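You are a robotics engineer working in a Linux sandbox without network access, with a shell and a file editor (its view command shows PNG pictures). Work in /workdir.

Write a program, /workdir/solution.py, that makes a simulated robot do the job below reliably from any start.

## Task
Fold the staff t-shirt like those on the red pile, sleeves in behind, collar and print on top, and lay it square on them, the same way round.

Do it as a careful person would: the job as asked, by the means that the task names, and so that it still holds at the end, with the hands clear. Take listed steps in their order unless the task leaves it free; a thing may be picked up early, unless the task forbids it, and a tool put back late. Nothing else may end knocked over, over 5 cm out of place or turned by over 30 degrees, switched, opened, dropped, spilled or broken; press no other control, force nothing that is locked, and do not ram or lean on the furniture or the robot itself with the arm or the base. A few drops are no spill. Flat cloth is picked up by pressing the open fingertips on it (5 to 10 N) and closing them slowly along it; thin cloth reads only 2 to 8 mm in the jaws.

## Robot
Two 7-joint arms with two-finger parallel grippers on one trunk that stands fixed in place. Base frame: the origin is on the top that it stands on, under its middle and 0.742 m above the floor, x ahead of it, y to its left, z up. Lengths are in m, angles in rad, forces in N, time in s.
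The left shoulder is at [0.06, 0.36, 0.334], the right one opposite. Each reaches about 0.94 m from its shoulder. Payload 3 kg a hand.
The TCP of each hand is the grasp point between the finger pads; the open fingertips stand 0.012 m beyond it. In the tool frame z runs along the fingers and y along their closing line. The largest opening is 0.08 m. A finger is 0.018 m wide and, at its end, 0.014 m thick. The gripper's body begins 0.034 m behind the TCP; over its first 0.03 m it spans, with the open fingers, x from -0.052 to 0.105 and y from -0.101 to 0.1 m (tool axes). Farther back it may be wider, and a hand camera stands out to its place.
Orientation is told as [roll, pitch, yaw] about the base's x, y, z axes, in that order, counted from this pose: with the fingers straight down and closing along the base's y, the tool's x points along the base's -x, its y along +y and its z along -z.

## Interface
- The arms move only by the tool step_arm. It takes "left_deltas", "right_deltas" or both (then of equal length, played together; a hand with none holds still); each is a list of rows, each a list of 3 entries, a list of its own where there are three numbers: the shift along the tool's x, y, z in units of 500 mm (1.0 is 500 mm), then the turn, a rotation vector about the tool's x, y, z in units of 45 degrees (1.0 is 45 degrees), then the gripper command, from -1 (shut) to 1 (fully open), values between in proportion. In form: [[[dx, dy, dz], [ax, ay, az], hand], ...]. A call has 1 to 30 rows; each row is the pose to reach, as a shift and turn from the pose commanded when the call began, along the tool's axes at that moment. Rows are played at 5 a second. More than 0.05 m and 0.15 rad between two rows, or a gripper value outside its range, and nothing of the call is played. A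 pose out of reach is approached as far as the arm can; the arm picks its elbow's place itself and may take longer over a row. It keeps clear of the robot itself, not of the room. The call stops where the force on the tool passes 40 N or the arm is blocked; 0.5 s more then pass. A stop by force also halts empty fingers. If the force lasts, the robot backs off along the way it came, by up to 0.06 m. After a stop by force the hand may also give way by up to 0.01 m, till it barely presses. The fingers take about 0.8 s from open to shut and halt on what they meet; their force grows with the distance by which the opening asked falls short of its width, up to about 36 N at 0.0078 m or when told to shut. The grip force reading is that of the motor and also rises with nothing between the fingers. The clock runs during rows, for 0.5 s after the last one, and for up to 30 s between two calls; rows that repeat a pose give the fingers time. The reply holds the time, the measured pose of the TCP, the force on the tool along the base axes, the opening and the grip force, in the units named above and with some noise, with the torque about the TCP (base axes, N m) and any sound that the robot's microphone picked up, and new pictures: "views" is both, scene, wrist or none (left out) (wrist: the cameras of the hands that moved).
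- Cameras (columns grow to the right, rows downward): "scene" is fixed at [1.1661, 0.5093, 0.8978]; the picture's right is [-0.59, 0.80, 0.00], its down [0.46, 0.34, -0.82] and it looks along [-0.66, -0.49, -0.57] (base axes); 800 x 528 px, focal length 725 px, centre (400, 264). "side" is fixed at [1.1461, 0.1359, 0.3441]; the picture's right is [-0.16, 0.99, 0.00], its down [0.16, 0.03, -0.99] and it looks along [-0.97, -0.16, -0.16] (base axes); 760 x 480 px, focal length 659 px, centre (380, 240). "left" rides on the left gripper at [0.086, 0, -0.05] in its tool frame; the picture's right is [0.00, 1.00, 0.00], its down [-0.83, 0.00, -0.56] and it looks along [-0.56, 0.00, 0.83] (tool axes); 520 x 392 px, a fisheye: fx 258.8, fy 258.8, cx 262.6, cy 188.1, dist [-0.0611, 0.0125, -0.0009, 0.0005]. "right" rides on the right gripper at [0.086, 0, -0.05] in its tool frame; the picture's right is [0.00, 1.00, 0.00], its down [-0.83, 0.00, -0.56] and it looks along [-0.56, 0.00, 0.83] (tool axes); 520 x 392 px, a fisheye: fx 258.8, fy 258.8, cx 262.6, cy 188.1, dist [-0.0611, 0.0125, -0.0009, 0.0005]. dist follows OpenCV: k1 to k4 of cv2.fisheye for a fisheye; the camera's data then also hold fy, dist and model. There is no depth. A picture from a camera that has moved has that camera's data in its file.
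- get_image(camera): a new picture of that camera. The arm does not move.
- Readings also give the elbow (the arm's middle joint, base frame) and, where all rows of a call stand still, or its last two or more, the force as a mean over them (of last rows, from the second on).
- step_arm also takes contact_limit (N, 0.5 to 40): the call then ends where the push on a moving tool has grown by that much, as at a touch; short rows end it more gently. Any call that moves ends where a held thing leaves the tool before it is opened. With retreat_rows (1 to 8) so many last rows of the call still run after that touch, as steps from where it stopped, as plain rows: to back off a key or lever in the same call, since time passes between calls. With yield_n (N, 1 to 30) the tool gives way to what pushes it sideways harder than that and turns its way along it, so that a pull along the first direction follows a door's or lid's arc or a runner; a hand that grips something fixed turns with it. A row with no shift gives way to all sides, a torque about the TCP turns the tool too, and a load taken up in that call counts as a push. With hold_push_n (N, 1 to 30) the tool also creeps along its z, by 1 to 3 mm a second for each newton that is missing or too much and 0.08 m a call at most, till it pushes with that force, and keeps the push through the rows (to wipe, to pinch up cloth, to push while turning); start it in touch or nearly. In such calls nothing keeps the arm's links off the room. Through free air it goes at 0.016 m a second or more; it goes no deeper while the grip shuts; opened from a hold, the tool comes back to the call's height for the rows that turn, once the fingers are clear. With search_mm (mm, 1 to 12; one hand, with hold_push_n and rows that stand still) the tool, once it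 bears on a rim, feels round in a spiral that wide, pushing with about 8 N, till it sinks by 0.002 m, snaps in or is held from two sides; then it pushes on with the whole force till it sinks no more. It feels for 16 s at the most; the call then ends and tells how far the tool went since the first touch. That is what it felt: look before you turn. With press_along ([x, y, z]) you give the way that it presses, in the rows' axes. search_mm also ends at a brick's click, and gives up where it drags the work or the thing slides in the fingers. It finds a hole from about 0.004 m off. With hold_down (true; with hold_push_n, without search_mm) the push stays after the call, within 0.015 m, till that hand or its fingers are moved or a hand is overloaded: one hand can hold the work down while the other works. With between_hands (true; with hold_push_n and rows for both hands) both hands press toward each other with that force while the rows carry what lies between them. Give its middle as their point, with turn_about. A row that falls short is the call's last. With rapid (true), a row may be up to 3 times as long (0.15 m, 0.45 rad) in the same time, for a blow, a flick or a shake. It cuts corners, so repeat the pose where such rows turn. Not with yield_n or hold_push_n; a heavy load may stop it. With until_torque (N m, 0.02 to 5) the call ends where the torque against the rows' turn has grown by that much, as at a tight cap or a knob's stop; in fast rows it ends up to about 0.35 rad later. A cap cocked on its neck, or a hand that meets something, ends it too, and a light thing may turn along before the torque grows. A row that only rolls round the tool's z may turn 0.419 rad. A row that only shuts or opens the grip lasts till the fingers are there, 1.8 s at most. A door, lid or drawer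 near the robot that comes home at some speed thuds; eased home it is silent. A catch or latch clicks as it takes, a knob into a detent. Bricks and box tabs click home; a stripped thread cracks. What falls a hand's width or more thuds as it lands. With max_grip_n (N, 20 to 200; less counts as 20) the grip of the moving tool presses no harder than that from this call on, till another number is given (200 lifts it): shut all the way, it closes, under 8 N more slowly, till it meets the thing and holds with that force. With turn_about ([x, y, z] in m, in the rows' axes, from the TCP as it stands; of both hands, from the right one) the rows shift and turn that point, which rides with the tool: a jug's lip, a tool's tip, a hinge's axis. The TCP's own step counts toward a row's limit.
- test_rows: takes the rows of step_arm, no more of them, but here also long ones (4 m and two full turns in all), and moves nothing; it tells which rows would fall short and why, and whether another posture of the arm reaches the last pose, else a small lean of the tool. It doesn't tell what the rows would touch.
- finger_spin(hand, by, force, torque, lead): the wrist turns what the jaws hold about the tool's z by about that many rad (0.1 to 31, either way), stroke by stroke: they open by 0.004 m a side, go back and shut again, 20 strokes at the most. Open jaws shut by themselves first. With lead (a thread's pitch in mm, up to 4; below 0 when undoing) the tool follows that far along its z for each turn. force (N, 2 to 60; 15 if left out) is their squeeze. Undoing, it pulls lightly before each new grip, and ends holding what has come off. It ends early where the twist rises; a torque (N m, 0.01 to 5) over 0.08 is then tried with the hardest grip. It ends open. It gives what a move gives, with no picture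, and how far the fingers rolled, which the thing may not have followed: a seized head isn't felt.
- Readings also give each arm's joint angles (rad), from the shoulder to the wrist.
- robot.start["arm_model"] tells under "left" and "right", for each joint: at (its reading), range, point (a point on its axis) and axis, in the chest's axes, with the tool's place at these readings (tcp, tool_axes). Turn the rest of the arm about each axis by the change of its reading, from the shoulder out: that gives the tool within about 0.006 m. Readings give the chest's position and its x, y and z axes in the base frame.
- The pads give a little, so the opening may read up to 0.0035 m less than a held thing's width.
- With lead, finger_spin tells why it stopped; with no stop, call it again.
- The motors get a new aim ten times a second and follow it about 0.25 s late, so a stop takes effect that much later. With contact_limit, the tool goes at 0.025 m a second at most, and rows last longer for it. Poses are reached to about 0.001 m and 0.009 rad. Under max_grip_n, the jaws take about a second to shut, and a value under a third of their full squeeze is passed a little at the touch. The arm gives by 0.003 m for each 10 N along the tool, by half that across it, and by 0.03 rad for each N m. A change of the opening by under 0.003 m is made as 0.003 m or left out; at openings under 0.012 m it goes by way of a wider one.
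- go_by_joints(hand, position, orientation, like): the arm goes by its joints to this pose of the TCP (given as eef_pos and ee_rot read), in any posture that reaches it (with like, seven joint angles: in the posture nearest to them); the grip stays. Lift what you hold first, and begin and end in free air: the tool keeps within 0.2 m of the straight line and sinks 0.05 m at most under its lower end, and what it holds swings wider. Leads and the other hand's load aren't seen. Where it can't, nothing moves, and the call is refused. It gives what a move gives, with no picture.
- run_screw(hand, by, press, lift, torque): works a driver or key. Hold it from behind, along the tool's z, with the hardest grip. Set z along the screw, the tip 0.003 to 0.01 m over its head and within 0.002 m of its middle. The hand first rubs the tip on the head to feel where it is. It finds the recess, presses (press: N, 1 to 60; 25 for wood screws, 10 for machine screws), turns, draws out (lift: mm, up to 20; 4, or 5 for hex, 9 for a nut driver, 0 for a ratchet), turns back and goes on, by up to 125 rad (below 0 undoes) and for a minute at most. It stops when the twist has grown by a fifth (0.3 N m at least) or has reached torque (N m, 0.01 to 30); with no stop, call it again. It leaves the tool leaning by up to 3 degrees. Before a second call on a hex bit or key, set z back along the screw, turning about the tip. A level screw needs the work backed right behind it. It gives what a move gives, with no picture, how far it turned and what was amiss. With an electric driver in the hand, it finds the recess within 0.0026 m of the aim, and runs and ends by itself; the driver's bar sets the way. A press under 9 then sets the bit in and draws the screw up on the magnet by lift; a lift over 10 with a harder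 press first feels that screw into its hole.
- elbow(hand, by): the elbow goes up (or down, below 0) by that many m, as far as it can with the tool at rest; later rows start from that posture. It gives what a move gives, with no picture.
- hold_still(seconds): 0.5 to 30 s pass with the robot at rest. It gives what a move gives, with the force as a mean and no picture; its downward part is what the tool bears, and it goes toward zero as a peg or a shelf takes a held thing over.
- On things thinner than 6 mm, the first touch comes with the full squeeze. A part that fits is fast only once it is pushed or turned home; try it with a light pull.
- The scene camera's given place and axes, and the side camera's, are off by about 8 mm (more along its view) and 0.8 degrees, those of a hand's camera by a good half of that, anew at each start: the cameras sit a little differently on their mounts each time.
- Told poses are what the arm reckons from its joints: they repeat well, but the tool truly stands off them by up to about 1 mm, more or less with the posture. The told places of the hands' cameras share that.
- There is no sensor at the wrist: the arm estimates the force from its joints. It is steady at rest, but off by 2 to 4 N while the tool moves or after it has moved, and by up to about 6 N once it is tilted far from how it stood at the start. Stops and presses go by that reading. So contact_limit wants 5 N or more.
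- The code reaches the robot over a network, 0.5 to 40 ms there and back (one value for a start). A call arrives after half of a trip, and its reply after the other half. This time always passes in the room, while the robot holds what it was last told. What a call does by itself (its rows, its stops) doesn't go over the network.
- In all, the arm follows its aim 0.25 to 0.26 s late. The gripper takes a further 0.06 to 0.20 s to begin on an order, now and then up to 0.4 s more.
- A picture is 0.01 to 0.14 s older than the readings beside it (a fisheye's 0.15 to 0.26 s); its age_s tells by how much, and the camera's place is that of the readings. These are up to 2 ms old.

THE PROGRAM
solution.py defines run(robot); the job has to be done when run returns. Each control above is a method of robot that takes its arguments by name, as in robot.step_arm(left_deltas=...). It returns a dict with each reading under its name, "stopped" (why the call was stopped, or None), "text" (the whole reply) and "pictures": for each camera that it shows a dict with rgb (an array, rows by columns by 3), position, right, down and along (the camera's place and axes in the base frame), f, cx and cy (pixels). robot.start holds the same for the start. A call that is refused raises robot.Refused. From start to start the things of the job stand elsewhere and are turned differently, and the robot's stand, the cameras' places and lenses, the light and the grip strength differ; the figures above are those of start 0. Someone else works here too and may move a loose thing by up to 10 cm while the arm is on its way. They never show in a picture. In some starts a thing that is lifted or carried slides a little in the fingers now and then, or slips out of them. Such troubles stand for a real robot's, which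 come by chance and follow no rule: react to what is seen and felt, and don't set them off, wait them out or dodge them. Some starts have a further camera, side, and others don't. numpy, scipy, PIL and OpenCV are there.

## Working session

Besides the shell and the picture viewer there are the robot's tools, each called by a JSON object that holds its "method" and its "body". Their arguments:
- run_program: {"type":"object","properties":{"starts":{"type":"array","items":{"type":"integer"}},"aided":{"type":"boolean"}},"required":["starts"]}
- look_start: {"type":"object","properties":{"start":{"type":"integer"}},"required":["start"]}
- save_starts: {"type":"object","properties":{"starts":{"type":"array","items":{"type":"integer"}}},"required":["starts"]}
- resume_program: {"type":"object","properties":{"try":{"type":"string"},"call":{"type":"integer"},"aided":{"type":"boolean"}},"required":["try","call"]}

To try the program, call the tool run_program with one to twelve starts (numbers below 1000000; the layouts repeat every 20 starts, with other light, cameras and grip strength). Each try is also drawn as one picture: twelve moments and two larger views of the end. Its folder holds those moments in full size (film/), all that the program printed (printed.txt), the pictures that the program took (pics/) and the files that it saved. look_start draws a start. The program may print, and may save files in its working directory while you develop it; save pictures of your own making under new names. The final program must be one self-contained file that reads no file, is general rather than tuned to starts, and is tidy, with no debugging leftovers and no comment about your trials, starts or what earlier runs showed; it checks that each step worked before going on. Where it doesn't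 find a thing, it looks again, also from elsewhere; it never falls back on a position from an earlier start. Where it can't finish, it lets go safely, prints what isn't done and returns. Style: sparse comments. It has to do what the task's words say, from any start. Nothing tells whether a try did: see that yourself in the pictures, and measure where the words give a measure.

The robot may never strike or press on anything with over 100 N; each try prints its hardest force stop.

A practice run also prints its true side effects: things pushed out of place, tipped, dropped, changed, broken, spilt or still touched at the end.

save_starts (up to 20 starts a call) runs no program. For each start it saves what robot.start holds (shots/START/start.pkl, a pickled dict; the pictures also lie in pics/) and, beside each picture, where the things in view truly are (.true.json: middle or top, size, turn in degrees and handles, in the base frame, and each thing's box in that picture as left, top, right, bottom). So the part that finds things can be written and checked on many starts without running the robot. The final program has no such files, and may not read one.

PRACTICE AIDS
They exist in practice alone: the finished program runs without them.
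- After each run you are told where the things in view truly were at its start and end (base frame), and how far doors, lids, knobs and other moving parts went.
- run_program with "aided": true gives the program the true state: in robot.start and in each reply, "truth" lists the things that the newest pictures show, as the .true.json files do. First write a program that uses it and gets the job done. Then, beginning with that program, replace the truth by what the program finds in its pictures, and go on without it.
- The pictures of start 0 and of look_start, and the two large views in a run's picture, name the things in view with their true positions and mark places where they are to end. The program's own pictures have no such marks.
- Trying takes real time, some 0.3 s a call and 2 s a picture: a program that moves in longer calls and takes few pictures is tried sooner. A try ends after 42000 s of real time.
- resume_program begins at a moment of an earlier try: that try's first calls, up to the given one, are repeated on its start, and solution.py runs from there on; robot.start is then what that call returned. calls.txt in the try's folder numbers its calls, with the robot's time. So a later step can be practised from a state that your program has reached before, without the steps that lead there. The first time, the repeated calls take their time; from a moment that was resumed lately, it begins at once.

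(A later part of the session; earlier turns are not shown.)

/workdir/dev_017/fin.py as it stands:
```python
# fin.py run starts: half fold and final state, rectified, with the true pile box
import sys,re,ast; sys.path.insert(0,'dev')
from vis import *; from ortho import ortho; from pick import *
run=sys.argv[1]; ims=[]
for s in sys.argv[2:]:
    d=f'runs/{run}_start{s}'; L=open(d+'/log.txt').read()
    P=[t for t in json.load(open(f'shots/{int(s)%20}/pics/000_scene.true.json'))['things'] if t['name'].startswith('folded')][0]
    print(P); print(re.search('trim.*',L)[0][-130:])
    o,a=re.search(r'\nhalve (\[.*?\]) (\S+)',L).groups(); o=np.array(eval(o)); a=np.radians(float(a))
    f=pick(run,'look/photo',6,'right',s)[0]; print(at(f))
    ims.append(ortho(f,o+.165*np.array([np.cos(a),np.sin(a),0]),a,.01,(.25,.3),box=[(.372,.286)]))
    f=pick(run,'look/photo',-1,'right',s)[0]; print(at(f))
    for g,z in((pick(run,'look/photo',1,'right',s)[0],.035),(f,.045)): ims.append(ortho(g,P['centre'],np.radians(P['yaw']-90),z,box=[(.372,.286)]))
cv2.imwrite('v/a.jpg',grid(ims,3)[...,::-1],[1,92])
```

```bash
cd /workdir && cat dev/job.py
```

```text
HANG = np.array([0.38, 0.0, 1.04])
HANG_YAW = {"left": 0.55, "right": 3.54}
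BACK_LENGTH = 0.66
HEM = 0.04
DIAGONAL = 0.732
SEAM = 0.23
EMPTY = 0.0006


class Job:
    def __init__(self, robot):
        self.arms = Arms(robot)
        self.trim = {h: np.zeros(3) for h in HANDS}
        self.table = -0.005
        self.pile = self.brink = None

    def holds(self, hand):
        return self.arms.aim[hand][2] == 0

    def go(self, *steps, **options):
        if not self.arms.move(*steps, **options):
            raise Setback(self.arms.reading["stopped"] or "a pose was out of reach")
        if any(self.holds(h) and self.arms.width(h) < EMPTY for h in HANDS):
            raise Setback("the shirt is not in the fingers")

    def route(self, *stations):
        """Steps through stations {hand: (position, yaw, tilt)}, each hand leaning as its arm needs."""
        now = {h: (p, *yaw_and_tilt(turn)) for h, (p, turn, _) in self.arms.aim.items() if any(h in s for s in stations)}
        paths = {h: [] for h in now}
        for station in stations:
            legs = {}
            for h, old in now.items():
                now[h] = (*station[h], *(None, old[1], np.zeros(3))[len(station[h]):]) if h in station else old
                legs[h] = [(p, easy_yaw(h, p, yaw), tilt) for p, yaw, tilt in (old, now[h])]
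            count = np.ceil(max(max(length(b[0] - a[0]) / 0.069, abs(b[1] - a[1]) / 0.45, 1) for a, b in legs.values()))
            for h, leg in legs.items():
                for f in np.arange(1, count + 1) / count:
                    p, yaw, tilt = (a + f * (b - a) for a, b in zip(*leg))
                    paths[h].append((p if f == 1 or self.holds(h) else kept_clear(h, p), yaw, tilt))
        poses = {h: [None if h in paths else self.arms.aim[h]] * max(map(len, paths.values())) for h in HANDS}
        for h in sorted(paths, reverse=True) * len(paths):
            poses[h] = leaning_path(h, paths[h], poses[OTHER[h]], self.pile)
        return [dict(zip(paths, step)) for step in zip(*(poses[h] for h in paths))]

    def overhead(self, hand, target, height, yaw=None):
        ahead = toward(bearing(hand, target) if yaw is None else yaw)
        reach = (target - SHOULDER[hand]) * LEVEL
        place = kept_clear(hand, target + height * UP - unit(reach) * excess(length(reach) - 0.56))
        p, turn = camera_pose(place, target + 0.12 * height * ahead, np.cross(UP, ahead))
        return (p, *yaw_and_tilt(turn))

    def photograph(self, hands, *steps):
        self.go(*steps, {"rows": 2, **{h: () for h in hands}}, views="both", **FAST)  #dev
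        #final self.go(*steps, {"rows": 2, **{h: () for h in hands}}, views="wrist", **FAST)
        return [View(self.arms.reading["pictures"][h], self.trim[h]) for h in hands]

    def look(self, station):
        """Pictures from the hands of a station; any other free hand goes aside."""
        free = [h for h in HANDS if not self.holds(h)]
        rise = {h: (self.arms.place(h) * LEVEL + 0.24 * UP,) for h in free if self.arms.place(h)[2] < 0.2}
        aside = {h: (np.array([0.36, 0.69 * SIDE[h], 0.36]), -0.3 * SIDE[h]) for h in free}
        steps = self.route(*filter(None, [rise, aside | station]))
        steps[-1] = {h: (*pose, 0.08) for h, pose in steps[-1].items()}
        views = self.photograph(list(station), *steps)
        self.arms.raise_elbows(free)
        return views

    def pinch(self, grips, opening, slack=0.15, inward=0.0, firm=False):
        """Pinch up cloth at {hand: (point, yaw)}; a hand leans only about its closing line."""
        twist, tilt = (m.ravel() for m in np.meshgrid(np.linspace(-slack, slack, 13), np.linspace(-0.64, 0.64, 33)))
        options = {}
        for h, (p, yaw) in grips.items():
            turns = spin((yaw + twist)[:, None] * UP) @ DOWNWARD @ spin(tilt[:, None] * [0, 1, 0])
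            cost = 0.1 * tilt ** 2 + 0.02 * (twist / slack) ** 2 + 0.2 * excess(abs(wound(h, p, yaw + twist)) - 2.4)
            options[h] = (p + 0.016 * UP, turns, cost + 0.5 * strain(h, p + 0.075 * UP, turns, self.pile))
        chosen = best_pair(options, self.pile, self.arms.aim)
        log('pinch',{h:(np.round(grips[h][0],3).tolist(),*np.round([grips[h][1],twist[i],tilt[i],strain(h,options[h][0],options[h][1][i],self.pile)],2).tolist()) for h,i in chosen.items()})  #dev
        for h, i in chosen.items():
            turn, spot = options[h][1][i], grips[h][0] + inward * abs(twist[i])
            stations = [{h: (kept_clear(h, spot + 0.15 * UP), *yaw_and_tilt(turn))}]
            self.go(*self.route(*stations), {h: (spot + 0.08 * UP, turn, opening)}, {h: (spot + 0.042 * UP,), "step": 0.013}, **FAST)
            self.touch(h, firm)
        self.shut(grips)
        for h in grips:
            if self.arms.width(h) < EMPTY:
                log('MISSED',h)  #dev
                self.arms.move({h: (self.arms.place(h) + 0.02 * UP,)}, {"rows": 5, h: (None, None, opening)})
                self.touch(h, True)
                self.shut([h])

    def touch(self, hand, firm):
        idle = -self.arms.aim[hand][1][:, 2] @ self.arms.reading[hand + "_force"]
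        self.arms.move({hand: (self.arms.place(hand) * LEVEL + (self.table - 0.005) * UP,)}, step=0.004, contact_limit=5)
        if firm:
            self.arms.move({"rows": 6, hand: ()}, hold_push_n=float(np.clip(7.5 + idle, 6, 10)))

    def shut(self, hands):
        for _ in range(3):
            if self.arms.move({h: (None, None, 0.0) for h in hands}, views='both'):
                return

    def survey(self):
        views = self.look({"left": self.overhead("left", np.array([0.5, 0.3, 0]), 0.58),
                           "right": self.overhead("right", np.array([0.4, -0.14, 0]), 0.62)})
        self.pile, _ = find_pile(views, self.table)
        self.brink = find_brink(views, self.pile)
        return loose_cloth(views, self.pile)

    def measure_pile(self):
        """Seen from two opposite ways, the print also shows how far each camera sits off its told place."""
        target = self.pile(0.03, 0, PILE_HEIGHT)
        views = [self.look({"right": self.overhead("right", target, 0.44, bearing("right", target) + turn)})[0]
                 for turn in (-0.6, np.pi - 0.6)]
        views += self.look({"left": self.overhead("left", self.pile(0.07), 0.48)})
        marks = [find_print(*plan_view([v], self.table + PILE_HEIGHT)) for v in views]
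        for h, i in (("right", 0), ("left", 2)):
            self.trim[h] += ((marks[0] + marks[1]) / 2 - marks[i]) @ views[i].axes
        piles = [find_pile([View(v.camera, self.trim["right"])], self.table) for v in views[:2]]
        log('trim',self.trim,*[(p.origin.round(4),round(np.degrees(p.angle),1),f) for p,f in piles])  #dev
        self.pile = Frame((piles[0][0].origin + piles[1][0].origin) / 2, heading(piles[0][0].a + piles[1][0].a))

    def lift_by_tip(self, hand, heap):
        tip, out = tips(heap)[0]
        heap = loose_cloth(self.look({hand: self.overhead(hand, tip - 0.03 * out, 0.42)}), self.pile)
        tip, out = min(tips(heap), key=lambda t: length(t[0] - tip))
        spot = GRID[heap][length(GRID[heap] - tip) < 0.04].mean(0) + self.table * UP
        self.pinch({hand: (spot, heading(-out))}, 0.06, slack=1.1)
        self.table = self.pile.origin[2] = self.arms.place(hand)[2] - 0.016
        middle = GRID[heap].mean(0)
        self.hang(hand, {hand: ((spot + middle) / 2 + 0.25 * UP,)}, {hand: (middle + 0.65 * UP, HANG_YAW[hand])})

    def hang(self, hand, *stations, lower=0.0):
        tilt = 1.45 * toward(bearing(hand, HANG) - np.pi / 2)
        self.go(*self.route(*stations, {hand: (HANG - lower * UP, HANG_YAW[hand], tilt)}), **FAST)

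    def take_lowest(self, hand):
        views, eye = [], HANG * LEVEL + 0.265 * UP
        for way in toward(-SIDE[hand] * np.radians([92, 148, 120])):
            p, turn = camera_pose(eye - 0.31 * way, eye + 0.065 * UP, np.cross(UP, way))
            views += self.photograph([hand], {hand: (p, turn, 0.08)})
        corner = lowest_corner(views, eye + 0.035 * UP)
        log('corner',corner)  #dev
        if corner is None:
            raise Setback("no hanging corner in view")
        turn, spot = spin(1.6 * np.cross(way, UP)) @ down(heading(way)), corner + 0.024 * UP
        self.go({hand: (spot - 0.11 * way, turn, 0.08)}, {hand: (spot + 0.008 * way,), "step": 0.025}, **FAST)
        self.go({hand: (None, None, 0.0)})

    def spread(self):
        """Taut between a sleeve and the opposite hem corner, the shirt is swept onto the table, shoulders first."""
        run = spreading_site(self.pile, self.brink)
        sleeve = run(0.17, 0.25, 0.04 + 0.03 * (pile_gap(self.pile, run(0.17, 0.25)) < 0.04))
        rays = sleeve + np.linspace(0.47, DIAGONAL - 0.02, 9)[:, None, None] * toward(run.angle - np.arange(1.25, 1.6, 0.03))
        along, across = run.local(rays[:-1])
        cost = awkward("right", rays[:-1]) + 2 * excess(self.brink.local(rays[-1])[0] + 0.13) + 0.05 * across - 0.3 * along
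        i, j = np.unravel_index(cost.argmin(), cost.shape)
        ray, rest = rays[:, j], rays[i, j]
        log('spread',run.origin,np.degrees(run.angle),length(self.arms.place("left") - self.arms.place("right")),np.array(run.local(ray[-1])),np.array(run.local(rest)))  #dev

        def hold(*places):
            return {h: (p, run.angle + turn) for h, p, turn in zip(HANDS, places, (-np.pi / 2, np.pi / 2))}

        def taut(p, slope=0.5):
            return hold(p, p + DIAGONAL * (np.sin(slope) * UP - np.cos(slope) * run.l))

        self.go(*self.route(hold(run(0.05, 0.27, 0.58), run(0.05, -0.39, 0.64)), taut(run(-0.09, 0.2, 0.31))), **FAST)
        self.arms.raise_elbows(HANDS)
        steps = self.route(taut(run(-0.11, 0.2, 0.235)), taut(sleeve))
        self.go(steps[0] | {"rows": 3}, *steps[1:], views='scene', **FAST)
        self.go(*self.route({"right": (ray[-3] + 0.27 * UP,)}, {"right": (ray[-1] + 0.1 * UP,)},
                            {"right": (rest + 0.05 * UP,)}), step=0.045)
        self.go({"right": (None, None, 0.08)})
        return Frame(run(0.013, 0.005), run.angle - 0.33)

    def look_at(self, target):
        hand = min(HANDS, key=lambda h: self.holds(h) + abs(length((target - SHOULDER[h]) * LEVEL) - 0.4))
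        return self.look({hand: self.overhead(hand, target, 0.46)})

    def take_shoulders(self, site, next_site):
        for _ in range(2):
            neck, edges = find_collar(loose_cloth(self.look_at(site(0.05, -0.01)), self.pile), site, 0.08)
            if neck is None:
                raise Setback("the collar does not lie open")
            log('neck',neck.origin,np.degrees(neck.angle),np.array(site.local(neck.origin)),*[e[58] for e in edges])  #dev
            if self.holds("left"):
                self.go({"left": (self.arms.place("left") - 0.01 * site.l, None, 0.08)})
        grips, flips = {}, {}
        for h, edge in zip(HANDS, edges):
            i = round(VAR['d'] / CELL)
            inward = heading(edge[i + 6] - edge[i - 12]) - SIDE[h] * np.pi / 2
            p = edge[i] + 0.018 * toward(inward) + self.table * UP
            poses = (p, inward), (next_site(0.06, SIDE[h] * SHOULDER_GRIP), next_site.angle)
            flips[h] = min((0, np.pi * (h == "left")), key=lambda flip: np.ptp([0, *(wound(h, q, yaw + flip) for q, yaw in poses)]))
            grips[h] = (p, inward + flips[h])
        self.pinch(grips, VAR['o'], slack=0.7, inward=0.022 * neck.a)
        log("flips",flips)  #dev
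        return flips

    def halve(self, site, flips):
        """Hanging by its shoulders, the shirt is laid down hem first and then back over itself."""
        half, level = 0.07 + 0.906 * VAR['d'] - 0.46 * VAR['o'] + VAR['s'], 0.42 * VAR['d']
        drop = BACK_LENGTH - level + 0.012
        log('halve',site.origin,np.degrees(site.angle),half,drop)  #dev

        def hold(frame, along, up, tilt=0.35):
            return {h: (frame(along, SIDE[h] * half, up), frame.angle + flips[h], tilt * frame.l) for h in HANDS}

        aim = Frame(site(HEM - 0.01, 0.015), site.angle)
        hanging = hold(aim, 0.08, drop + 0.08, 0)
        rise = {h: (kept_clear(h, 0.8 * self.arms.place(h) + 0.2 * hanging[h][0] + 0.1 * UP),) for h in HANDS}
        self.go(*self.route(rise, hanging), **FAST)
        way = VAR['way']
        self.go(*self.route(hold(aim, way[0][0], drop + 0.06)), {"rows": 5}, views='scene')
        self.arms.raise_elbows(HANDS)
        self.go(*self.route(*(hold(aim, along, drop + up) for along, up in way)), {"rows": 2}, step=0.03, views='both')
        views = [View(self.arms.reading["pictures"][h], self.trim[h]) for h in HANDS]
        corner = find_hem(common(views, "cloth", GRID + (self.table + 0.004) * UP, unseen=1), site)
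        site = Frame(site(*np.clip(np.nan_to_num(corner - (HEM, SEAM)), (-0.04, -0.04), (0.02, 0.04))), site.angle)
        log('hem',corner,site.origin)  #dev
        end = hold(site, level, 0.025, VAR['p'])
        for h, (p, _, _) in end.items():
            p[2] += np.interp(pile_gap(self.pile, p), [0.04, 0.12, 0.14], [PILE_HEIGHT + 0.008, 0.012, 0])
        above = {h: (p + 0.015 * site.a + 0.05 * UP, *turn) for h, (p, *turn) in end.items()}
        self.go(*self.route(hold(site, 0.385, drop - 0.30, 0)), step=0.03, views='scene')
        self.go(*self.route(hold(site, 0.19, 0.21, VAR['p']), above, end), step=0.03, views='scene')
        self.go({h: (self.arms.place(h) - 0.005 * SIDE[h] * site.l,) for h in HANDS}, {h: (None, None, 0.04) for h in HANDS})
        return site

    def take_crease(self, site):
        views = self.look_at(site(0.17, 0.03))
        cloth, ink = plan_view(views, self.table + 0.012)
        middle = find_print(cloth, ink * (length((GRID - site(0.24)) * LEVEL) < 0.11))
        if middle is None:
            raise Setback("the print is not on top")
        rim, horns = rim_and_horns(loose_cloth(views, self.pile))
        horn = min(rim[horns], key=lambda p: length(p - site(-0.016, 0.0775)))
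        log('horn',np.array(site.local(horn)),np.array(site.local(middle)))  #dev
        if length(horn - site(-0.016, 0.0775)) > 0.045:
            horn = site(-0.016, 0.0775)
        angle = heading(middle - horn) + np.arcsin(0.0775 / length(middle - horn))
        shirt = Frame(Frame(horn * LEVEL, angle)(0.016, -0.0775, self.table), angle)
        fold = 0.15 + np.nanmedian(run_out(cloth, shirt(0.15, CREASE + np.linspace(-0.02, 0.02, 5)), shirt.a, 0.28))
        log('crease',shirt.origin,np.degrees(wrap(shirt.angle-site.angle)),np.array(site.local(shirt.origin)),fold,0.15+run_out(cloth, shirt(0.15, [-.14,0,.14]), shirt.a, 0.28),shirt.local(middle)[0])  #dev
        near = np.clip(shirt.local(site(HEM + 0.028, CREASE))[0], 0.055, 0.08)
        self.pinch({"right": (shirt(near, CREASE), shirt.angle), "left": (shirt(fold - 0.03, CREASE), shirt.angle + np.pi)}, 0.05, firm=True)
        return shirt, fold

    def lay_on_pile(self, shirt, fold):
        """Hanging by one crease, the shirt tucks its far side under as it is laid out and back."""
        pile = self.pile
        start, turn = shirt(fold / 2), wrap(pile.angle - shirt.angle + 1) - 1
        along = {h: (self.arms.place(h) - start) @ shirt.a + SIDE[h] * 0.002 for h in HANDS}

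        def hold(across, up, tilt=0.0, share=1.0):
            f = Frame(start + share * (pile.origin - start), shirt.angle + share * turn)
            station = {h: (f(along[h], across, PILE_HEIGHT + up), f.angle + np.pi * (h == "left"), -tilt * f.a) for h in HANDS}
            for h, (p, _, _) in station.items():
                while length(p - SHOULDER[h]) > 0.925:
                    p += 0.003 * unit((SHOULDER[h] - p) @ f.l * f.l)
            return station

        self.go(*self.route(hold(0.0, 0.3, share=0)), views='scene')
        self.go(*self.route(*[hold(0.03 + 0.13 * s, 0.54, share=s) for s in np.linspace(0.15, 1, 2 + int(abs(turn) / 0.4))]), {"rows": 3}, views='both')
        self.arms.raise_elbows(HANDS)
        self.go(*self.route(hold(0.07, 0.52)), {"rows": 3}, step=0.02)
        self.go(*self.route(hold(-0.075, 0.385), hold(-0.15, 0.30)), step=0.025, views='scene')
        self.go(*self.route(hold(0.01, 0.135, 0.3), hold(0.122, 0.03, 0.5)), step=0.025, views='both')
        self.go({h: (None, None, 0.035) for h in HANDS})
        self.go({h: (self.arms.place(h) - 0.07 * self.arms.aim[h][1][:, 2],) for h in HANDS}, step=0.02)
        self.look({"right": self.overhead("right", pile.origin, 0.5)})
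        self.arms.robot.get_image(camera='side') if 'side' in self.arms.robot.start['pictures'] else 0  #dev


XS=[(.36,.183),(.405,.124),(.311,.008),(.412,.079),(.311,-.072),(.421,-.047),(.391,.128),(.398,-.067),(.376,.064),(.424,.104),(.314,.011),(.383,.114),(.333,.055),(.396,.184),(.352,.025),(.374,.199),(.303,.069),(.3,-.039),(.444,.007),(.495,.132)]  #dev
def run(robot):
    n=int(np.argmin(length(np.array(XS)-robot.shirt['centre'][:2])))
    order=[2,5,12,17,4,16,8,9,3,19,15,13]; k=order.index(n) if n in order else 0
    VAR.update(d=.145,s=(.014,.021)[k%2],p=(0,.4)[k//2%2],o=.05,way=(((-.03,.015),(.12,-.05),(.24,-.17)),((-.06,.01),(.16,-.07),(.26,-.17)))[(k+k//2+k//4)%2]); log(n,VAR)
    job = Job(robot)
    heap = job.survey()
    job.measure_pile()
    site = halving_site(job.pile, job.brink)
    job.lift_by_tip("left", heap)
    job.take_lowest("right")
    job.halve(site, job.take_shoulders(job.spread(), site))
    job.lay_on_pile(*job.take_crease(site))
```

```bash
cd /workdir && cat dev/motion.py dev/plan.py dev/build.sh
```

```text
import re
from contextlib import suppress

import cv2
import numpy as np
from scipy import ndimage
from scipy.optimize import least_squares
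from scipy.spatial.transform import Rotation

HANDS = ("left", "right")
OTHER = {"left": "right", "right": "left"}
SIDE = {"left": 1.0, "right": -1.0}
SHOULDER = {h: np.array([0.06, 0.36 * SIDE[h], 0.334]) for h in HANDS}
UP = np.array([0.0, 0.0, 1.0])
LEVEL = np.array([1.0, 1.0, 0.0])
DOWNWARD = np.diag([-1.0, 1.0, -1.0])
CAMERA_AT = np.array([0.086, 0.0, -0.05])
CAMERA_AXES = np.array([[0, 1, 0], [-0.8268, 0, -0.5625], [-0.5625, 0, 0.8268]]).T
FAST = dict(rapid=True, step=0.07, swing=0.24)


class Setback(Exception):
    pass


def unit(v):
    v = np.asarray(v, float)
    return v / (np.linalg.norm(v, axis=-1, keepdims=True) + 1e-12)


def length(v):
    return np.linalg.norm(v, axis=-1)


def heading(v):
    return np.arctan2(v[1], v[0])


def toward(angle):
    return np.stack([np.cos(angle), np.sin(angle), np.zeros_like(angle, float)], -1)


def wrap(angle, period=2 * np.pi):
    return (angle + period / 2) % period - period / 2


def excess(x):
    return np.maximum(x, 0)


def spin(rotvec):
    return Rotation.from_rotvec(rotvec).as_matrix()


def down(yaw):
    return spin(yaw * UP) @ DOWNWARD


def bearing(hand, p):
    return heading(p - SHOULDER[hand])


def wound(hand, p, yaw):
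    """How far the wrist is turned from the middle of its range."""
    return wrap(yaw - bearing(hand, p) + 0.785 * SIDE[hand])


def easy_yaw(hand, p, yaw):
    return bearing(hand, p) - 0.785 * SIDE[hand] + wound(hand, p, yaw)


def yaw_and_tilt(turn):
    tilt = unit(np.cross(-UP, turn[:, 2])) * np.arccos(min(1, -turn[2, 2]))
    return heading(spin(-tilt) @ turn[:, 1]) - np.pi / 2, tilt


def camera_pose(place, target, right):
    along = unit(np.subtract(target, place))
    right = unit(right - along * np.dot(right, along))
    axes = np.stack([right, np.cross(along, right), along], 1)
    turn = Rotation.from_matrix(axes @ CAMERA_AXES.T).as_matrix()
    return place - turn @ CAMERA_AT, turn


class Arms:
    """Plays steps of the form {hand: (position, orientation, opening)}; None keeps a value."""

    def __init__(self, robot):
        self.robot = robot
        self.reading = robot.start
        self.aim = {h: (*self.measured(h), 0.08 if self.width(h) > 0.02 else 0.0) for h in HANDS}

    def measured(self, hand):
        turn = Rotation.from_euler("xyz", self.reading[hand + "_ee_rot"]).as_matrix()
        return np.array(self.reading[hand + "_eef_pos"]), turn @ DOWNWARD

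    def place(self, hand):
        return self.aim[hand][0]

    def width(self, hand):
        return self.reading[hand + "_gripper_width"]

    def track(self, steps, step, swing):
        now = {h: self.aim[h] for h in HANDS if any(h in s for s in steps)}
        track = {h: [] for h in now}
        for s in steps:
            goal, turns, count = {}, {}, s.get("rows", 1)
            for h, old in now.items():
                new = (*s.get(h, ()), None, None, None)
                goal[h] = tuple(o if n is None else n for o, n in zip(old, new))
                turns[h] = Rotation.from_matrix(old[1].T @ goal[h][1]).as_rotvec()
                need = max(length(goal[h][0] - old[0]) / s.get("step", step), length(turns[h]) / swing)
                count = max(count, int(np.ceil(need - 0.01)))
            for h, (p, turn, opening) in now.items():
                track[h] += [(p + f * (goal[h][0] - p), turn @ spin(f * turns[h]), goal[h][2])
                             for f in np.arange(1, count + 1) / count]
            now = goal
        return track

    def rows(self, track):
        rows = {}
        for h, poses in track.items():
            p, turn, _ = self.aim[h]
            rows[h + "_deltas"] = [[(turn.T @ (q - p) / 0.5).tolist(),
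                                    (Rotation.from_matrix(turn.T @ r).as_rotvec() * 4 / np.pi).tolist(),
                                    opening / 0.04 - 1] for q, r, opening in poses[:30]]
        return rows

    def move(self, *steps, step=0.04, swing=0.13, views=None, **options):
        """True if the hands arrive; rows that fall a little short on the way are passed over."""
        misses = 0
        while steps:
            track = self.track(steps, step, swing)
            steps = [dict(zip(track, poses)) for poses in zip(*track.values())]
            shown = {"views": views} if views and len(steps) <= 30 else {}
            self.reading = self.robot.step_arm(**self.rows(track), **options, **shown)
            short = re.search(r"out of reach\D*(\d+)", self.reading["text"])
            played = min(int(short[1]) if short else 30, len(steps))
            reached, steps = steps[played - 1], steps[played:]
            for h, pose in reached.items():
                moved = short or self.reading["stopped"] or "hold_push_n" in options
                self.aim[h] = (*self.measured(h), pose[2]) if moved else pose
            misses += bool(short)
            if self.reading["stopped"] or misses > 6:
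                return False
            if short and any(length(self.place(h) - p) > (0.08 if steps else 0.03) for h, (p, _, _) in reached.items()):
                return False
            if short and steps and misses == 1:
                self.raise_elbows(HANDS)
        return True

    def raise_elbows(self, hands):
        for h in hands:
            p, turn, opening = self.aim[h]
            outward = unit(np.cross(UP, p - 0.207 * turn[:, 2] - SHOULDER[h]))
            if opening == 0.08 and abs(self.reading[h + "_joint angles"][2]) > 1.3:
                way = bearing(h, p)
                roll = SIDE[h] * (easy_yaw(h, p, yaw_and_tilt(turn)[0]) - way)
                with suppress(self.robot.Refused):
                    self.reading = self.robot.go_by_joints(
                        hand=h, position=p.tolist(), like=[-SIDE[h] * way, 0, 0, 2, 0, 1.4, roll],
                        orientation=Rotation.from_matrix(turn @ DOWNWARD).as_euler("xyz").tolist())
            elif abs((self.reading[h + "_elbow"] - SHOULDER[h]) @ outward) > 0.11:
                with suppress(self.robot.Refused):
                    self.reading = self.robot.elbow(hand=h, by=0.2)


VAR={}  #dev
CREASE = 0.143
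SHOULDER_GRIP = 0.19


def awkward(hand, p, mast=0.21):
    """How hard it is for a hand to work above a point: too near or far, or by the mast or the other arm."""
    p, own = p * LEVEL, SHOULDER[hand] * LEVEL
    reach, across = length(p - own), length(p - SHOULDER[OTHER[hand]] * LEVEL)
    past = own + unit(p - own) * np.clip(-unit(p - own) @ own, 0, reach)[..., None]
    return (0.5 * excess(0.30 - reach) + 3 * excess(0.23 - reach) + 3 * excess(reach - 0.74)
            + 3 * excess(mast - length(p)) + 3 * excess(0.14 - length(past))
            + 0.3 * excess(0.31 - across) + 3 * excess(0.25 - across))


def kept_clear(hand, p):
    for centre, room in ((0, 0.2), (SHOULDER[hand], 0.26), (SHOULDER[OTHER[hand]], 0.31)):
        away = (p - centre) * LEVEL
        p = p + unit(away) * excess(room - length(away))
    return p


def blocked(p):
    return excess(0.075 - length(p * LEVEL)) + sum(excess(0.11 - length((p - s) * LEVEL)) for s in SHOULDER.values())


def overhang(brink, p):
    over = np.maximum(brink.local(p)[0], -0.1 - brink.local(p)[1])
    return excess(over + 0.015) + 0.03 * excess(over + 0.1) + blocked(p)


def overlap(pile, p):
    return excess(0.02 - pile_gap(pile, p)) + 0.03 * excess(0.08 - pile_gap(pile, p))


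def best_site(cost, degrees, height):
    x, y, angle = (m.ravel() for m in np.meshgrid(np.arange(0.08, 0.62, 0.01), np.arange(-0.28, 0.385, 0.01),
                                                  np.radians(np.arange(*degrees, 5.0))))
    sites = Frame(np.stack([x, y, np.full_like(x, height)], -1), angle)
    costs = cost(sites)
    return Frame(sites.origin[costs.argmin()], angle[costs.argmin()])


def halving_site(pile, brink):
    """Where the neck of the halved shirt is to lie; its right side may rest on the pile."""
    def cost(site):
        total = awkward("right", site(0.06, CREASE)) + awkward("left", site(0.31, CREASE))
        total += sum(awkward(h, site(along, SIDE[h] * SHOULDER_GRIP)) for h in HANDS for along in (0.055, 0.35))
        total += sum(overhang(brink, site(0, across)) + 0.5 * overlap(pile, site(0, across)) for across in (0, 0.08))
        for across, on_table, off_pile in ((-0.23, 0.3, 0.1), (-0.12, 1, 0.2), (0.04, 2, 1), (0.14, 3, 3), (0.23, 1, 1)):
            for p in (site(along, across) for along in (0.04, 0.19, 0.345)):
                total += on_table * overhang(brink, p) + off_pile * overlap(pile, p)
        return total

    return best_site(cost, (-10, 71), pile.origin[2])


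def spreading_site(pile, brink):
    """Where the neck is to land, and the way of the sweep."""
    def cost(site):
        total = awkward("left", site(0.11, 0.17)) + awkward("right", site(-0.015, -0.2)) + awkward("right", site(0.3, -0.33))
        total += 2 * excess(0.095 - pile_gap(pile, site(-0.025, -0.2))) + 0.5 * overhang(brink, site(0.44, -0.42))
        total += sum(0.5 * awkward("left", site(*p), mast=0.165) for p in ((-0.11, 0.2), (-0.03, 0.215), (0.17, 0.25)))
        total += sum(blocked(site(-0.14, across)) for across in np.linspace(-0.4, 0.1, 11))
        for p in ((-0.03, -0.23), (-0.05, -0.06), (0, 0.09), (0.135, 0.195)):
            total += 3 * overhang(brink, site(*p)) + 2 * overlap(pile, site(*p))
        for p in ((0.17, 0.27), (0.21, 0.1), (0.25, -0.05), (0.28, -0.2)):
            total += 0.4 * overhang(brink, site(*p))
        return total + 0.1 * overlap(pile, site(0.06, -0.3))

    return best_site(cost, (-15, 21), pile.origin[2])


LIMB_RADII = np.array([0.04, 0.04, 0.04, 0.03, 0.06, 0.065, 0.055, 0.085, 0.07, 0.07, 0.08, 0.07])
PALM = np.array([(x, s * y, z) for s in (1, -1) for x, y, z in (
    (-0.052, 0.02, -0.042), (0.105, 0.02, -0.034), (0.025, 0.1, -0.034), (-0.025, 0.1, -0.034), (-0.025, 0.06, -0.034))])
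TILTS = 0.1 * np.array([(x, y, 0) for x in range(-16, 17) for y in range(-16, 17) if np.hypot(x, y) <= 16])
SWAY = 0.25 * length(TILTS[:, None] - TILTS) ** 2


def limbs(hand, p, turn):
    """Spheres along an arm with its elbow up, and the distance from its shoulder to its wrist."""
    x, y, z = np.moveaxis(turn, -1, 0)
    shoulder = SHOULDER[hand]
    back = shoulder - (p - 0.207 * z)
    wrist = p - 0.207 * z + 0.088 * unit(back - z * np.sum(back * z, -1, keepdims=True))
    span, way = length(wrist - shoulder), unit(wrist - shoulder)
    cos = np.clip((span ** 2 - 0.0475) / (0.654 * span), -1, 1)[..., None]
    elbow = shoulder + 0.327 * (cos * way + np.sqrt(1 - cos ** 2) * unit(UP - way * way[..., 2:]))
    spheres = [p - 0.065 * z + s * y for s in (-0.07, 0, 0.07)] + [p - 0.06 * z + 0.086 * x]
    spheres += [p - s * z for s in (0.14, 0.207, 0.25)] + [wrist + s * (elbow - wrist) for s in (0, 0.33, 0.66, 1)]
    return np.stack(spheres + [(elbow + shoulder) / 2], -2), span


def strain(hand, p, turns, pile, other=None):
    spheres, span = limbs(hand, p, turns)
    cost = 0.4 * excess(0.3 - span) + excess(0.25 - span) + 3 * excess(0.22 - span) + excess(span - 0.68) + 3 * excess(span - 0.71)
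    cost += excess(LIMB_RADII + 0.05 - length(spheres * LEVEL)).max(-1)
    for h, shoulder in SHOULDER.items():
        gap = spheres - shoulder
        gap[..., 2] = excess(gap[..., 2])
        cost += excess(LIMB_RADII + 0.11 - length(gap))[..., :7 if h == hand else None].max(-1)
    cost += excess(LIMB_RADII + 0.165 - length(spheres - SHOULDER[OTHER[hand]] * [1, 0.86, 1])).max(-1)
    palm = p + np.swapaxes(turns @ PALM.T, -1, -2)
    floor = pile.origin[2] + np.interp(pile_gap(pile, palm), [0.02, 0.04], [PILE_HEIGHT, 0]) if pile else 0
    cost += 5 * excess(floor + 0.018 - palm[..., 2]).max(-1)
    if other is not None:
        gaps = length(spheres[..., None, :] - limbs(OTHER[hand], *other[:2])[0])
        gap = (gaps - LIMB_RADII[:, None] - LIMB_RADII).min((-1, -2))
        cost += 0.5 * excess(0.085 - gap) + 2 * excess(0.065 - gap)
    return cost


def best_pair(options, pile, standing):
    """From {hand: (position, orientations, their costs)}, the orientations that suit both arms."""
    chosen, poses = {}, {h: None if h in options else standing[h] for h in HANDS}
    for hand in list(options) * len(options):
        p, turns, cost = options[hand]
        chosen[hand] = np.argmin(cost + strain(hand, p, turns, pile, poses[OTHER[hand]]))
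        poses[hand] = (p, turns[chosen[hand]])
    return chosen


def leaning_path(hand, path, others, pile):
    """Poses along a path of (position, yaw, tilt), leant smoothly so that the arm is strained least."""
    total, layers = 0.25 * length(TILTS) ** 2, []
    for (p, yaw, tilt), other, weight in zip(path, others, [1] * (len(path) - 1) + [3]):
        moves = total + SWAY
        turns = spin(TILTS + tilt) @ down(yaw)
        cost = 0.04 * length(TILTS) ** 2 + excess(length(TILTS + tilt) - 1.7) + strain(hand, p, turns, pile, other)
        total = (moves.min(1) if layers else total) + weight * cost
        layers.append((p, turns, moves.argmin(1)))
    poses, i = [], total.argmin()
    for p, turns, before in layers[::-1]:
        poses, i = [(p, turns[i])] + poses, before[i]
    return poses
cd /workdir; cat dev/motion.py dev/sight.py dev/plan.py dev/job.py dev/spy.py > solution.py
```

```bash
cd /workdir && cat dev/sight.py; cat dev/fin.py; cat dev/spy.py
```

```text
CELL = 0.0025
CORNER = np.array([-0.2, -0.8, 0.0])
GRID = CORNER + CELL * np.stack(np.meshgrid(np.arange(500), np.arange(700), [0], indexing="ij"), -1)[:, :, 0]
PILE_HEIGHT = 0.04
PILE_SIZE = np.array([0.345, 0.27])


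class Frame:
    """A place on the table with a direction: `a` runs from collar to fold, `l` to its left."""

    def __init__(self, origin, angle):
        self.origin, self.angle = np.asarray(origin, float), angle
        self.a, self.l = toward(angle), toward(angle + np.pi / 2)

    def __call__(self, along=0.0, across=0.0, up=0.0):
        along, across, up = (np.asarray(v, float)[..., None] for v in (along, across, up))
        return self.origin + along * self.a + across * self.l + up * UP

    def local(self, p):
        return np.sum((p - self.origin) * self.a, -1), np.sum((p - self.origin) * self.l, -1)


def pile_gap(pile, p):
    along, across = pile.local(p)
    return np.maximum(abs(along) - PILE_SIZE[0] / 2, abs(across) - PILE_SIZE[1] / 2)


class View:
    """A hand camera's picture as layers that can be read at points of the room (NaN where unseen)."""

    def __init__(self, picture, trim=(0, 0, 0)):
        self.camera = picture
        self.axes = np.stack([picture[axis] for axis in ("right", "down", "along")], 1)
        self.position = picture["position"] + self.axes @ trim
        rgb = cv2.GaussianBlur(picture["rgb"].astype(np.float32), (0, 0), 0.6)
        plain = (rgb.min(2) > 40) & (rgb.max(2) < 240) & (rgb.min(2) > 0.65 * rgb.max(2))
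        if plain.sum() > 500:
            rgb /= np.median(rgb[plain] / rgb[plain][:, 1:2], 0)
        r, g, b = np.moveaxis(rgb, 2, 0)
        row, col = np.indices(r.shape)
        across = abs(col - picture["cx"])
        hidden = (row > 335) | ((row > 250) & (across > 60)) | (np.hypot(across, row - picture["cy"]) > 250)
        blind = np.where(hidden, np.nan, 0)
        self.ink = np.clip(np.minimum(((g - b) / (r + 30) - 0.10) / 0.15, (g - 70) / 70), 0, 1) + blind
        self.cloth = np.clip(((r - g) / (r + 20) - 0.17) / 0.25 + 1.2 * self.ink, 0, 1)
        self.grey = np.log(g + 10) + blind

    def read(self, layer, points):
        c = self.camera
        x, y, z = np.moveaxis((points - self.position) @ self.axes, -1, 0)
        r = np.hypot(x, y) + 1e-9
        t = np.arctan2(r, z)
        scale = t * np.polyval([*c["dist"][::-1], 1], t * t) / r
        where = [c["fy"] * scale * y + c["cy"], c["f"] * scale * x + c["cx"]]
        return ndimage.map_coordinates(getattr(self, layer), where, order=1, cval=np.nan)


def common(views, layer, points, unseen=0):
    return np.nan_to_num(np.fmin.reduce([v.read(layer, points) for v in views]), nan=unseen)


def clearest(views, layer, points):
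    """Each point as seen by the nearest camera that has it in view."""
    values = np.array([v.read(layer, points) for v in views])
    distance = np.array([length(points - v.position) for v in views]) + 9 * np.isnan(values)
    return np.nan_to_num(np.take_along_axis(values, distance.argmin(0)[None], 0)[0])


def blur(field, size):
    return cv2.GaussianBlur(field.astype(np.float32), (0, 0), size / CELL)


def lookup(field, points):
    cells = np.moveaxis((points - CORNER)[..., :2] / CELL, -1, 0)
    return ndimage.map_coordinates(field, cells, order=1, mode="nearest")


def largest(mask):
    labels, count = ndimage.label(mask)
    return labels == np.argmax(np.bincount(labels.ravel())[1:]) + 1 if count else mask


def outline(mask):
    contours, _ = cv2.findContours(mask.astype(np.uint8), cv2.RETR_EXTERNAL, cv2.CHAIN_APPROX_NONE)
    cells = max(contours, key=len)[:, 0]
    return GRID[cells[:, 1], cells[:, 0]]


def run_out(cloth, starts, way, reach):
    """How far the cloth goes on from each start along a direction (NaN if it does not end within reach)."""
    steps = np.arange(0, reach, 0.001)
    bare = lookup(cloth, np.atleast_2d(starts)[:, None] + steps[:, None] * way) < 0.5
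    return np.where(bare.any(1) & ~bare[:, 0], steps[bare.argmax(1)], np.nan)


def sides(cloth, frame, reach=0.21):
    """Distances from a folded shirt's axes to its left, right, fold and collar edges."""
    along, across = np.linspace(-0.12, 0.14, 14), np.linspace(-0.11, 0.11, 12)
    return (along, across, *(run_out(cloth, frame(along), s * frame.l, reach - 0.04) for s in (1, -1)),
            *(run_out(cloth, frame(0, across), s * frame.a, reach) for s in (1, -1)))


def plan_view(views, height):
    return [clearest(views, layer, GRID + height * UP) for layer in ("cloth", "ink")]


def find_print(cloth, ink):
    emblem = largest((blur(ink, 0.012) > 0.4) & (blur(cloth - ink, 0.04) > 0.15))
    return GRID[emblem].mean(0) if emblem.sum() * CELL ** 2 > 0.004 else None


def find_pile(views, table):
    cloth, ink = plan_view(views, table + PILE_HEIGHT)
    middle = find_print(cloth, ink)
    if middle is None:
        return None, 0
    middle[2] = table
    angles = np.radians(np.arange(0, 360, 3.0))
    guesses = Frame((middle - 0.075 * toward(angles))[:, None], angles[:, None])
    along, across = (m.ravel() for m in np.meshgrid(np.linspace(-0.21, 0.21, 43), np.linspace(-0.17, 0.17, 35)))
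    weight = np.where((abs(along) < PILE_SIZE[0] / 2) & (abs(across) < PILE_SIZE[1] / 2), 2.0, -1.0)
    best = np.argmax(lookup(cloth, guesses(along, across)) @ weight)
    pile = Frame(guesses.origin[best, 0], angles[best])
    for _ in range(2):
        along, across, left, right, fold, collar = sides(cloth, pile)

        def misfit(q):
            return np.concatenate([left - q[1] - q[2] * along - PILE_SIZE[1] / 2,
                                   right + q[1] + q[2] * along - PILE_SIZE[1] / 2,
                                   fold - q[0] + q[2] * across - PILE_SIZE[0] / 2,
                                   collar + q[0] - q[2] * across - PILE_SIZE[0] / 2])

        q = least_squares(lambda q: np.nan_to_num(misfit(q)), np.zeros(3), loss="soft_l1", f_scale=0.004).x
        pile = Frame(pile(q[0], q[1]), pile.angle + q[2])
    return pile, np.mean(abs(misfit(q)) < 0.015)


def find_brink(views, pile):
    """The table's front edge: a line at table height that every view shows in the same place."""
    angles = pile.angle + np.radians(np.arange(-40, 40, 0.5))
    offsets, run = np.arange(0.15, 0.45, 0.003), np.arange(-0.1, 0.86, 0.008)
    scores = []
    for angle in angles:
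        points = Frame(pile.origin, angle)(offsets[:, None], run)
        contrast = []
        for v in views:
            grey = np.where(v.read("cloth", points) > 0.1, np.nan, v.read("grey", points))
            jump = abs((grey[3:] - grey[:-3]).reshape(len(offsets) - 3, -1, 6).mean(2))
            contrast.append(np.minimum(np.nan_to_num(jump), 0.25).mean(1))
        scores.append(contrast)
    scores = np.array(scores)
    agreed = ndimage.maximum_filter(scores, (3, 1, 7)).min(1) + 0.2 * scores.mean(1)
    i, j = np.unravel_index(agreed.argmax(), agreed.shape)
    return Frame(pile.origin + (offsets[j] + 0.0045) * toward(angles[i]), angles[i])


def loose_cloth(views, pile, height=0.005):
    cloth = common(views, "cloth", GRID + (pile.origin[2] + height) * UP)
    mask = largest(blur((cloth > 0.5) & (pile_gap(pile, GRID) > 0.02), 0.004) > 0.5)
    return ndimage.binary_fill_holes(mask) if mask.sum() * CELL ** 2 > 0.015 else None


def tips(mask):
    """Points where the cloth's outline sticks out, each with its outward direction, the sharpest first."""
    rim = outline(mask)
    around = lookup(blur(mask, 0.05), rim) + 0.3 * lookup(blur(mask, 0.02), rim)
    found = []
    for i in np.argsort(around):
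        if all(length(rim[i] - p) > 0.08 for p, _ in found):
            near = GRID[mask][length(GRID[mask] - rim[i]) < 0.07]
            found.append((rim[i], unit(rim[i] - near.mean(0))))
    return found


def rim_and_horns(mask):
    """The outline, anticlockwise in even steps, and the indices of its sharp outward corners."""
    rim = ndimage.gaussian_filter1d(outline(mask), 1.0, axis=0, mode="wrap")
    if np.cross(rim, np.roll(rim, -1, 0))[:, 2].sum() < 0:
        rim = rim[::-1]
    run = np.cumsum(length(rim - np.roll(rim, 1, 0)))
    rim = np.stack([np.interp(np.arange(0, run[-1], CELL), run, c, period=run[-1]) for c in rim.T], 1)
    before, after = unit(rim - np.roll(rim, 7, 0)), unit(np.roll(rim, -7, 0) - rim)
    bend = np.arctan2(np.cross(before, after)[:, 2], np.sum(before * after, 1))
    return rim, np.flatnonzero((bend > 0.35) & (bend == ndimage.maximum_filter1d(bend, 15, mode="wrap")))


def find_collar(mask, expected, leeway):
    """The neck's frame and the shoulders' edges, left then right: two horns on the outline with a hollow between."""
    rim, horns = rim_and_horns(mask)
    best, found = 3.0, (None, None)
    for i in horns:
        for j in horns[(abs((horns - i) % len(rim) * CELL - 0.17) < 0.06)]:
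            neck = Frame((rim[i] + rim[j]) / 2, heading(rim[i] - rim[j]) - np.pi / 2)
            hollow = neck.local(np.roll(rim, -i, 0)[:(j - i) % len(rim)])[0]
            edges = [rim[(k + way * np.arange(70)) % len(rim)] for k, way in ((i, -1), (j, 1))]
            slopes = [np.arctan2(*neck.local(neck.origin + e[40] - e[0]) * np.array([1, s])) for e, s in zip(edges, (1, -1))]
            misfit = length([(length(rim[i] - rim[j]) - 0.155) / 0.025, np.log(max(hollow.mean(), 1e-4) / 0.013) / 0.55,
                             *((slope - 0.5) / 0.3 for slope in slopes), wrap(neck.angle - expected.angle) / 0.5,
                             length((neck.origin - expected.origin) * LEVEL) / leeway])
            if misfit < best:
                best, found = misfit, (Frame(neck(0.016, 0, expected.origin[2]), neck.angle), edges)
    log('collar', best)  #dev
    return found


def find_hem(cloth, site):
    """Where the hem and the left seam of the shirt's lying end are on a site (NaN if unseen)."""
    span = np.linspace(-0.02, 0.02, 5)
    hem = 0.14 - np.median(run_out(cloth, site(0.14, 0.14 + span), -site.a, 0.22))
    seam = 0.12 + np.median(run_out(cloth, site(np.nan_to_num(hem) + 0.05 + span, 0.12), site.l, 0.2))
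    return np.array([hem, seam])


def lowest_corner(views, centre):
    """The lowest part of the hanging cloth near a point, from its outlines in several views."""
    span = np.arange(-0.17, 0.17, 0.005)
    points = centre + np.stack(np.meshgrid(span, span, span[12:], indexing="ij"), -1)
    labels, _ = ndimage.label(np.all([v.read("cloth", points) > 0.4 for v in views], 0), np.ones((3, 3, 3)))
    solid = points[(np.bincount(labels.ravel()) > 150)[labels] & (labels > 0)]
    if not len(solid):
        return None
    bottom = solid[np.argsort(solid[:, 2])[3]]
    end = solid[(solid[:, 2] < bottom[2] + 0.03) & (length(solid - bottom) < 0.06)]
    return np.append(end.mean(0)[:2], bottom[2])
# fin.py run half|end|hem [starts]: rectified views with the true pile box -> v/a.jpg
import sys,re,ast,glob; sys.path.insert(0,'dev')
from vis import *; from ortho import ortho; from pick import *
run,what=sys.argv[1:3]; ims=[]
for s in sys.argv[3:] or sorted((d.split('start')[1] for d in glob.glob(f'runs/{run}_start*')),key=int):
  try:
    d=f'runs/{run}_start{s}'; L=open(d+'/log.txt').read()
    P=[t for t in json.load(open(f'shots/{int(s)%20}/pics/000_scene.true.json'))['things'] if t['name'].startswith('folded')][0]
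    def photo(upto): 
        n=int(re.findall(r'# (\d+) look/photo',L[:upto])[-1]); return glob.glob(f'{d}/c{n:03d}_[lr]*.png')[0]
    if what=='end': im=ortho(photo(None),P['centre'],np.radians(P['yaw']-90),.05,(.24,.2),box=[(.372,.286)])
    else:
        o,a=re.findall(r'\nhalve (\[.*?\]) (\S+)',L)[-1]; o=np.array(eval(o)); a=np.radians(float(a))
        if what=='half': o=np.array(eval(re.findall(r'\nhem \[.*?\] (\[.*?\])',L)[-1]))
        f=photo(L.rindex('\nhorn')) if what=='half' else pick(run,'halve',-1,'right',s)[0]
        im=ortho(f,o+.17*np.array([np.cos(a),np.sin(a),0]),a,.005,(.24,.32),box=[(.34,.286),(.34,.46)])
    cv2.putText(im,s,(5,25),0,.9,(0,255,0),2); ims.append(im)
  except Exception as e: print(s,repr(e))
cv2.imwrite('v/a.jpg',grid(ims,4 if what=='end' else 3)[...,::-1],[1,90])


import json as _json, time as _time, traceback as _tb
_LOG=open('log.txt','w')
def log(*a):
    print(*[np.round(x,4).tolist() if isinstance(x,(np.ndarray,float)) else x for x in a],file=_LOG,flush=True)
class Spy:
    def __init__(s,robot): s._r=robot; s.start=robot.start; s.Refused=robot.Refused; s.n=0; s.truth=robot.start.get('truth'); s.shirt=None; s.note(robot.start)
    def note(s,r):
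        for t in r.get('truth') or []:
            if t['name']=='staff t-shirt': s.shirt=t; log('   truth',t)
    def __getattr__(s,name):
        def call(**k):
            t0=_time.time(); s.n+=1
            try: r=getattr(s._r,name)(**k)
            except s.Refused as e: log('#',s.n,name,'REFUSED',e); raise
            for c,v in (r.get('pictures') or {}).items():
                cv2.imwrite(f'c{s.n:03d}_{c}.png',v['rgb'][...,::-1])
                _json.dump({k:(x.tolist() if isinstance(x,np.ndarray) else x) for k,x in v.items() if k!='rgb'},open(f'c{s.n:03d}_{c}.json','w'))
            extra=[l for l in r['text'].split('\n') if not l.startswith(('left_','right_','chest','time_s','left joints allow','right joints allow','stops so far','stopped in'))]
            fn=[f.name for f in _tb.extract_stack() if f.filename==__file__ and f.name not in('call','move','run','test','fits','go')][-2:]
            if 'left_eef_pos' in r and name!='test_rows':
                log('#',s.n,'/'.join(fn),'t',r['time_s'],*[f"{h[0]}{np.round(r[h+'_eef_pos'],3).tolist()} w{r[h+'_gripper_width']}" for h in HANDS if h+'_deltas' in k or k.get('hand')==h],list(r.get('pictures') or '') or '',r['stopped'] or '',extra or '')
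                log('   state',*[(r[h+'_joint angles'],r[h+'_force']) for h in HANDS],'real',round(_time.time()-t0,1))
            else: log('#',s.n,'/'.join(fn),name,extra)
            s.note(r)
            return r
        return call
_run=run
def run(robot):
    try: _run(Spy(robot))
    except Exception: log(_tb.format_exc()); print('EXC')
```

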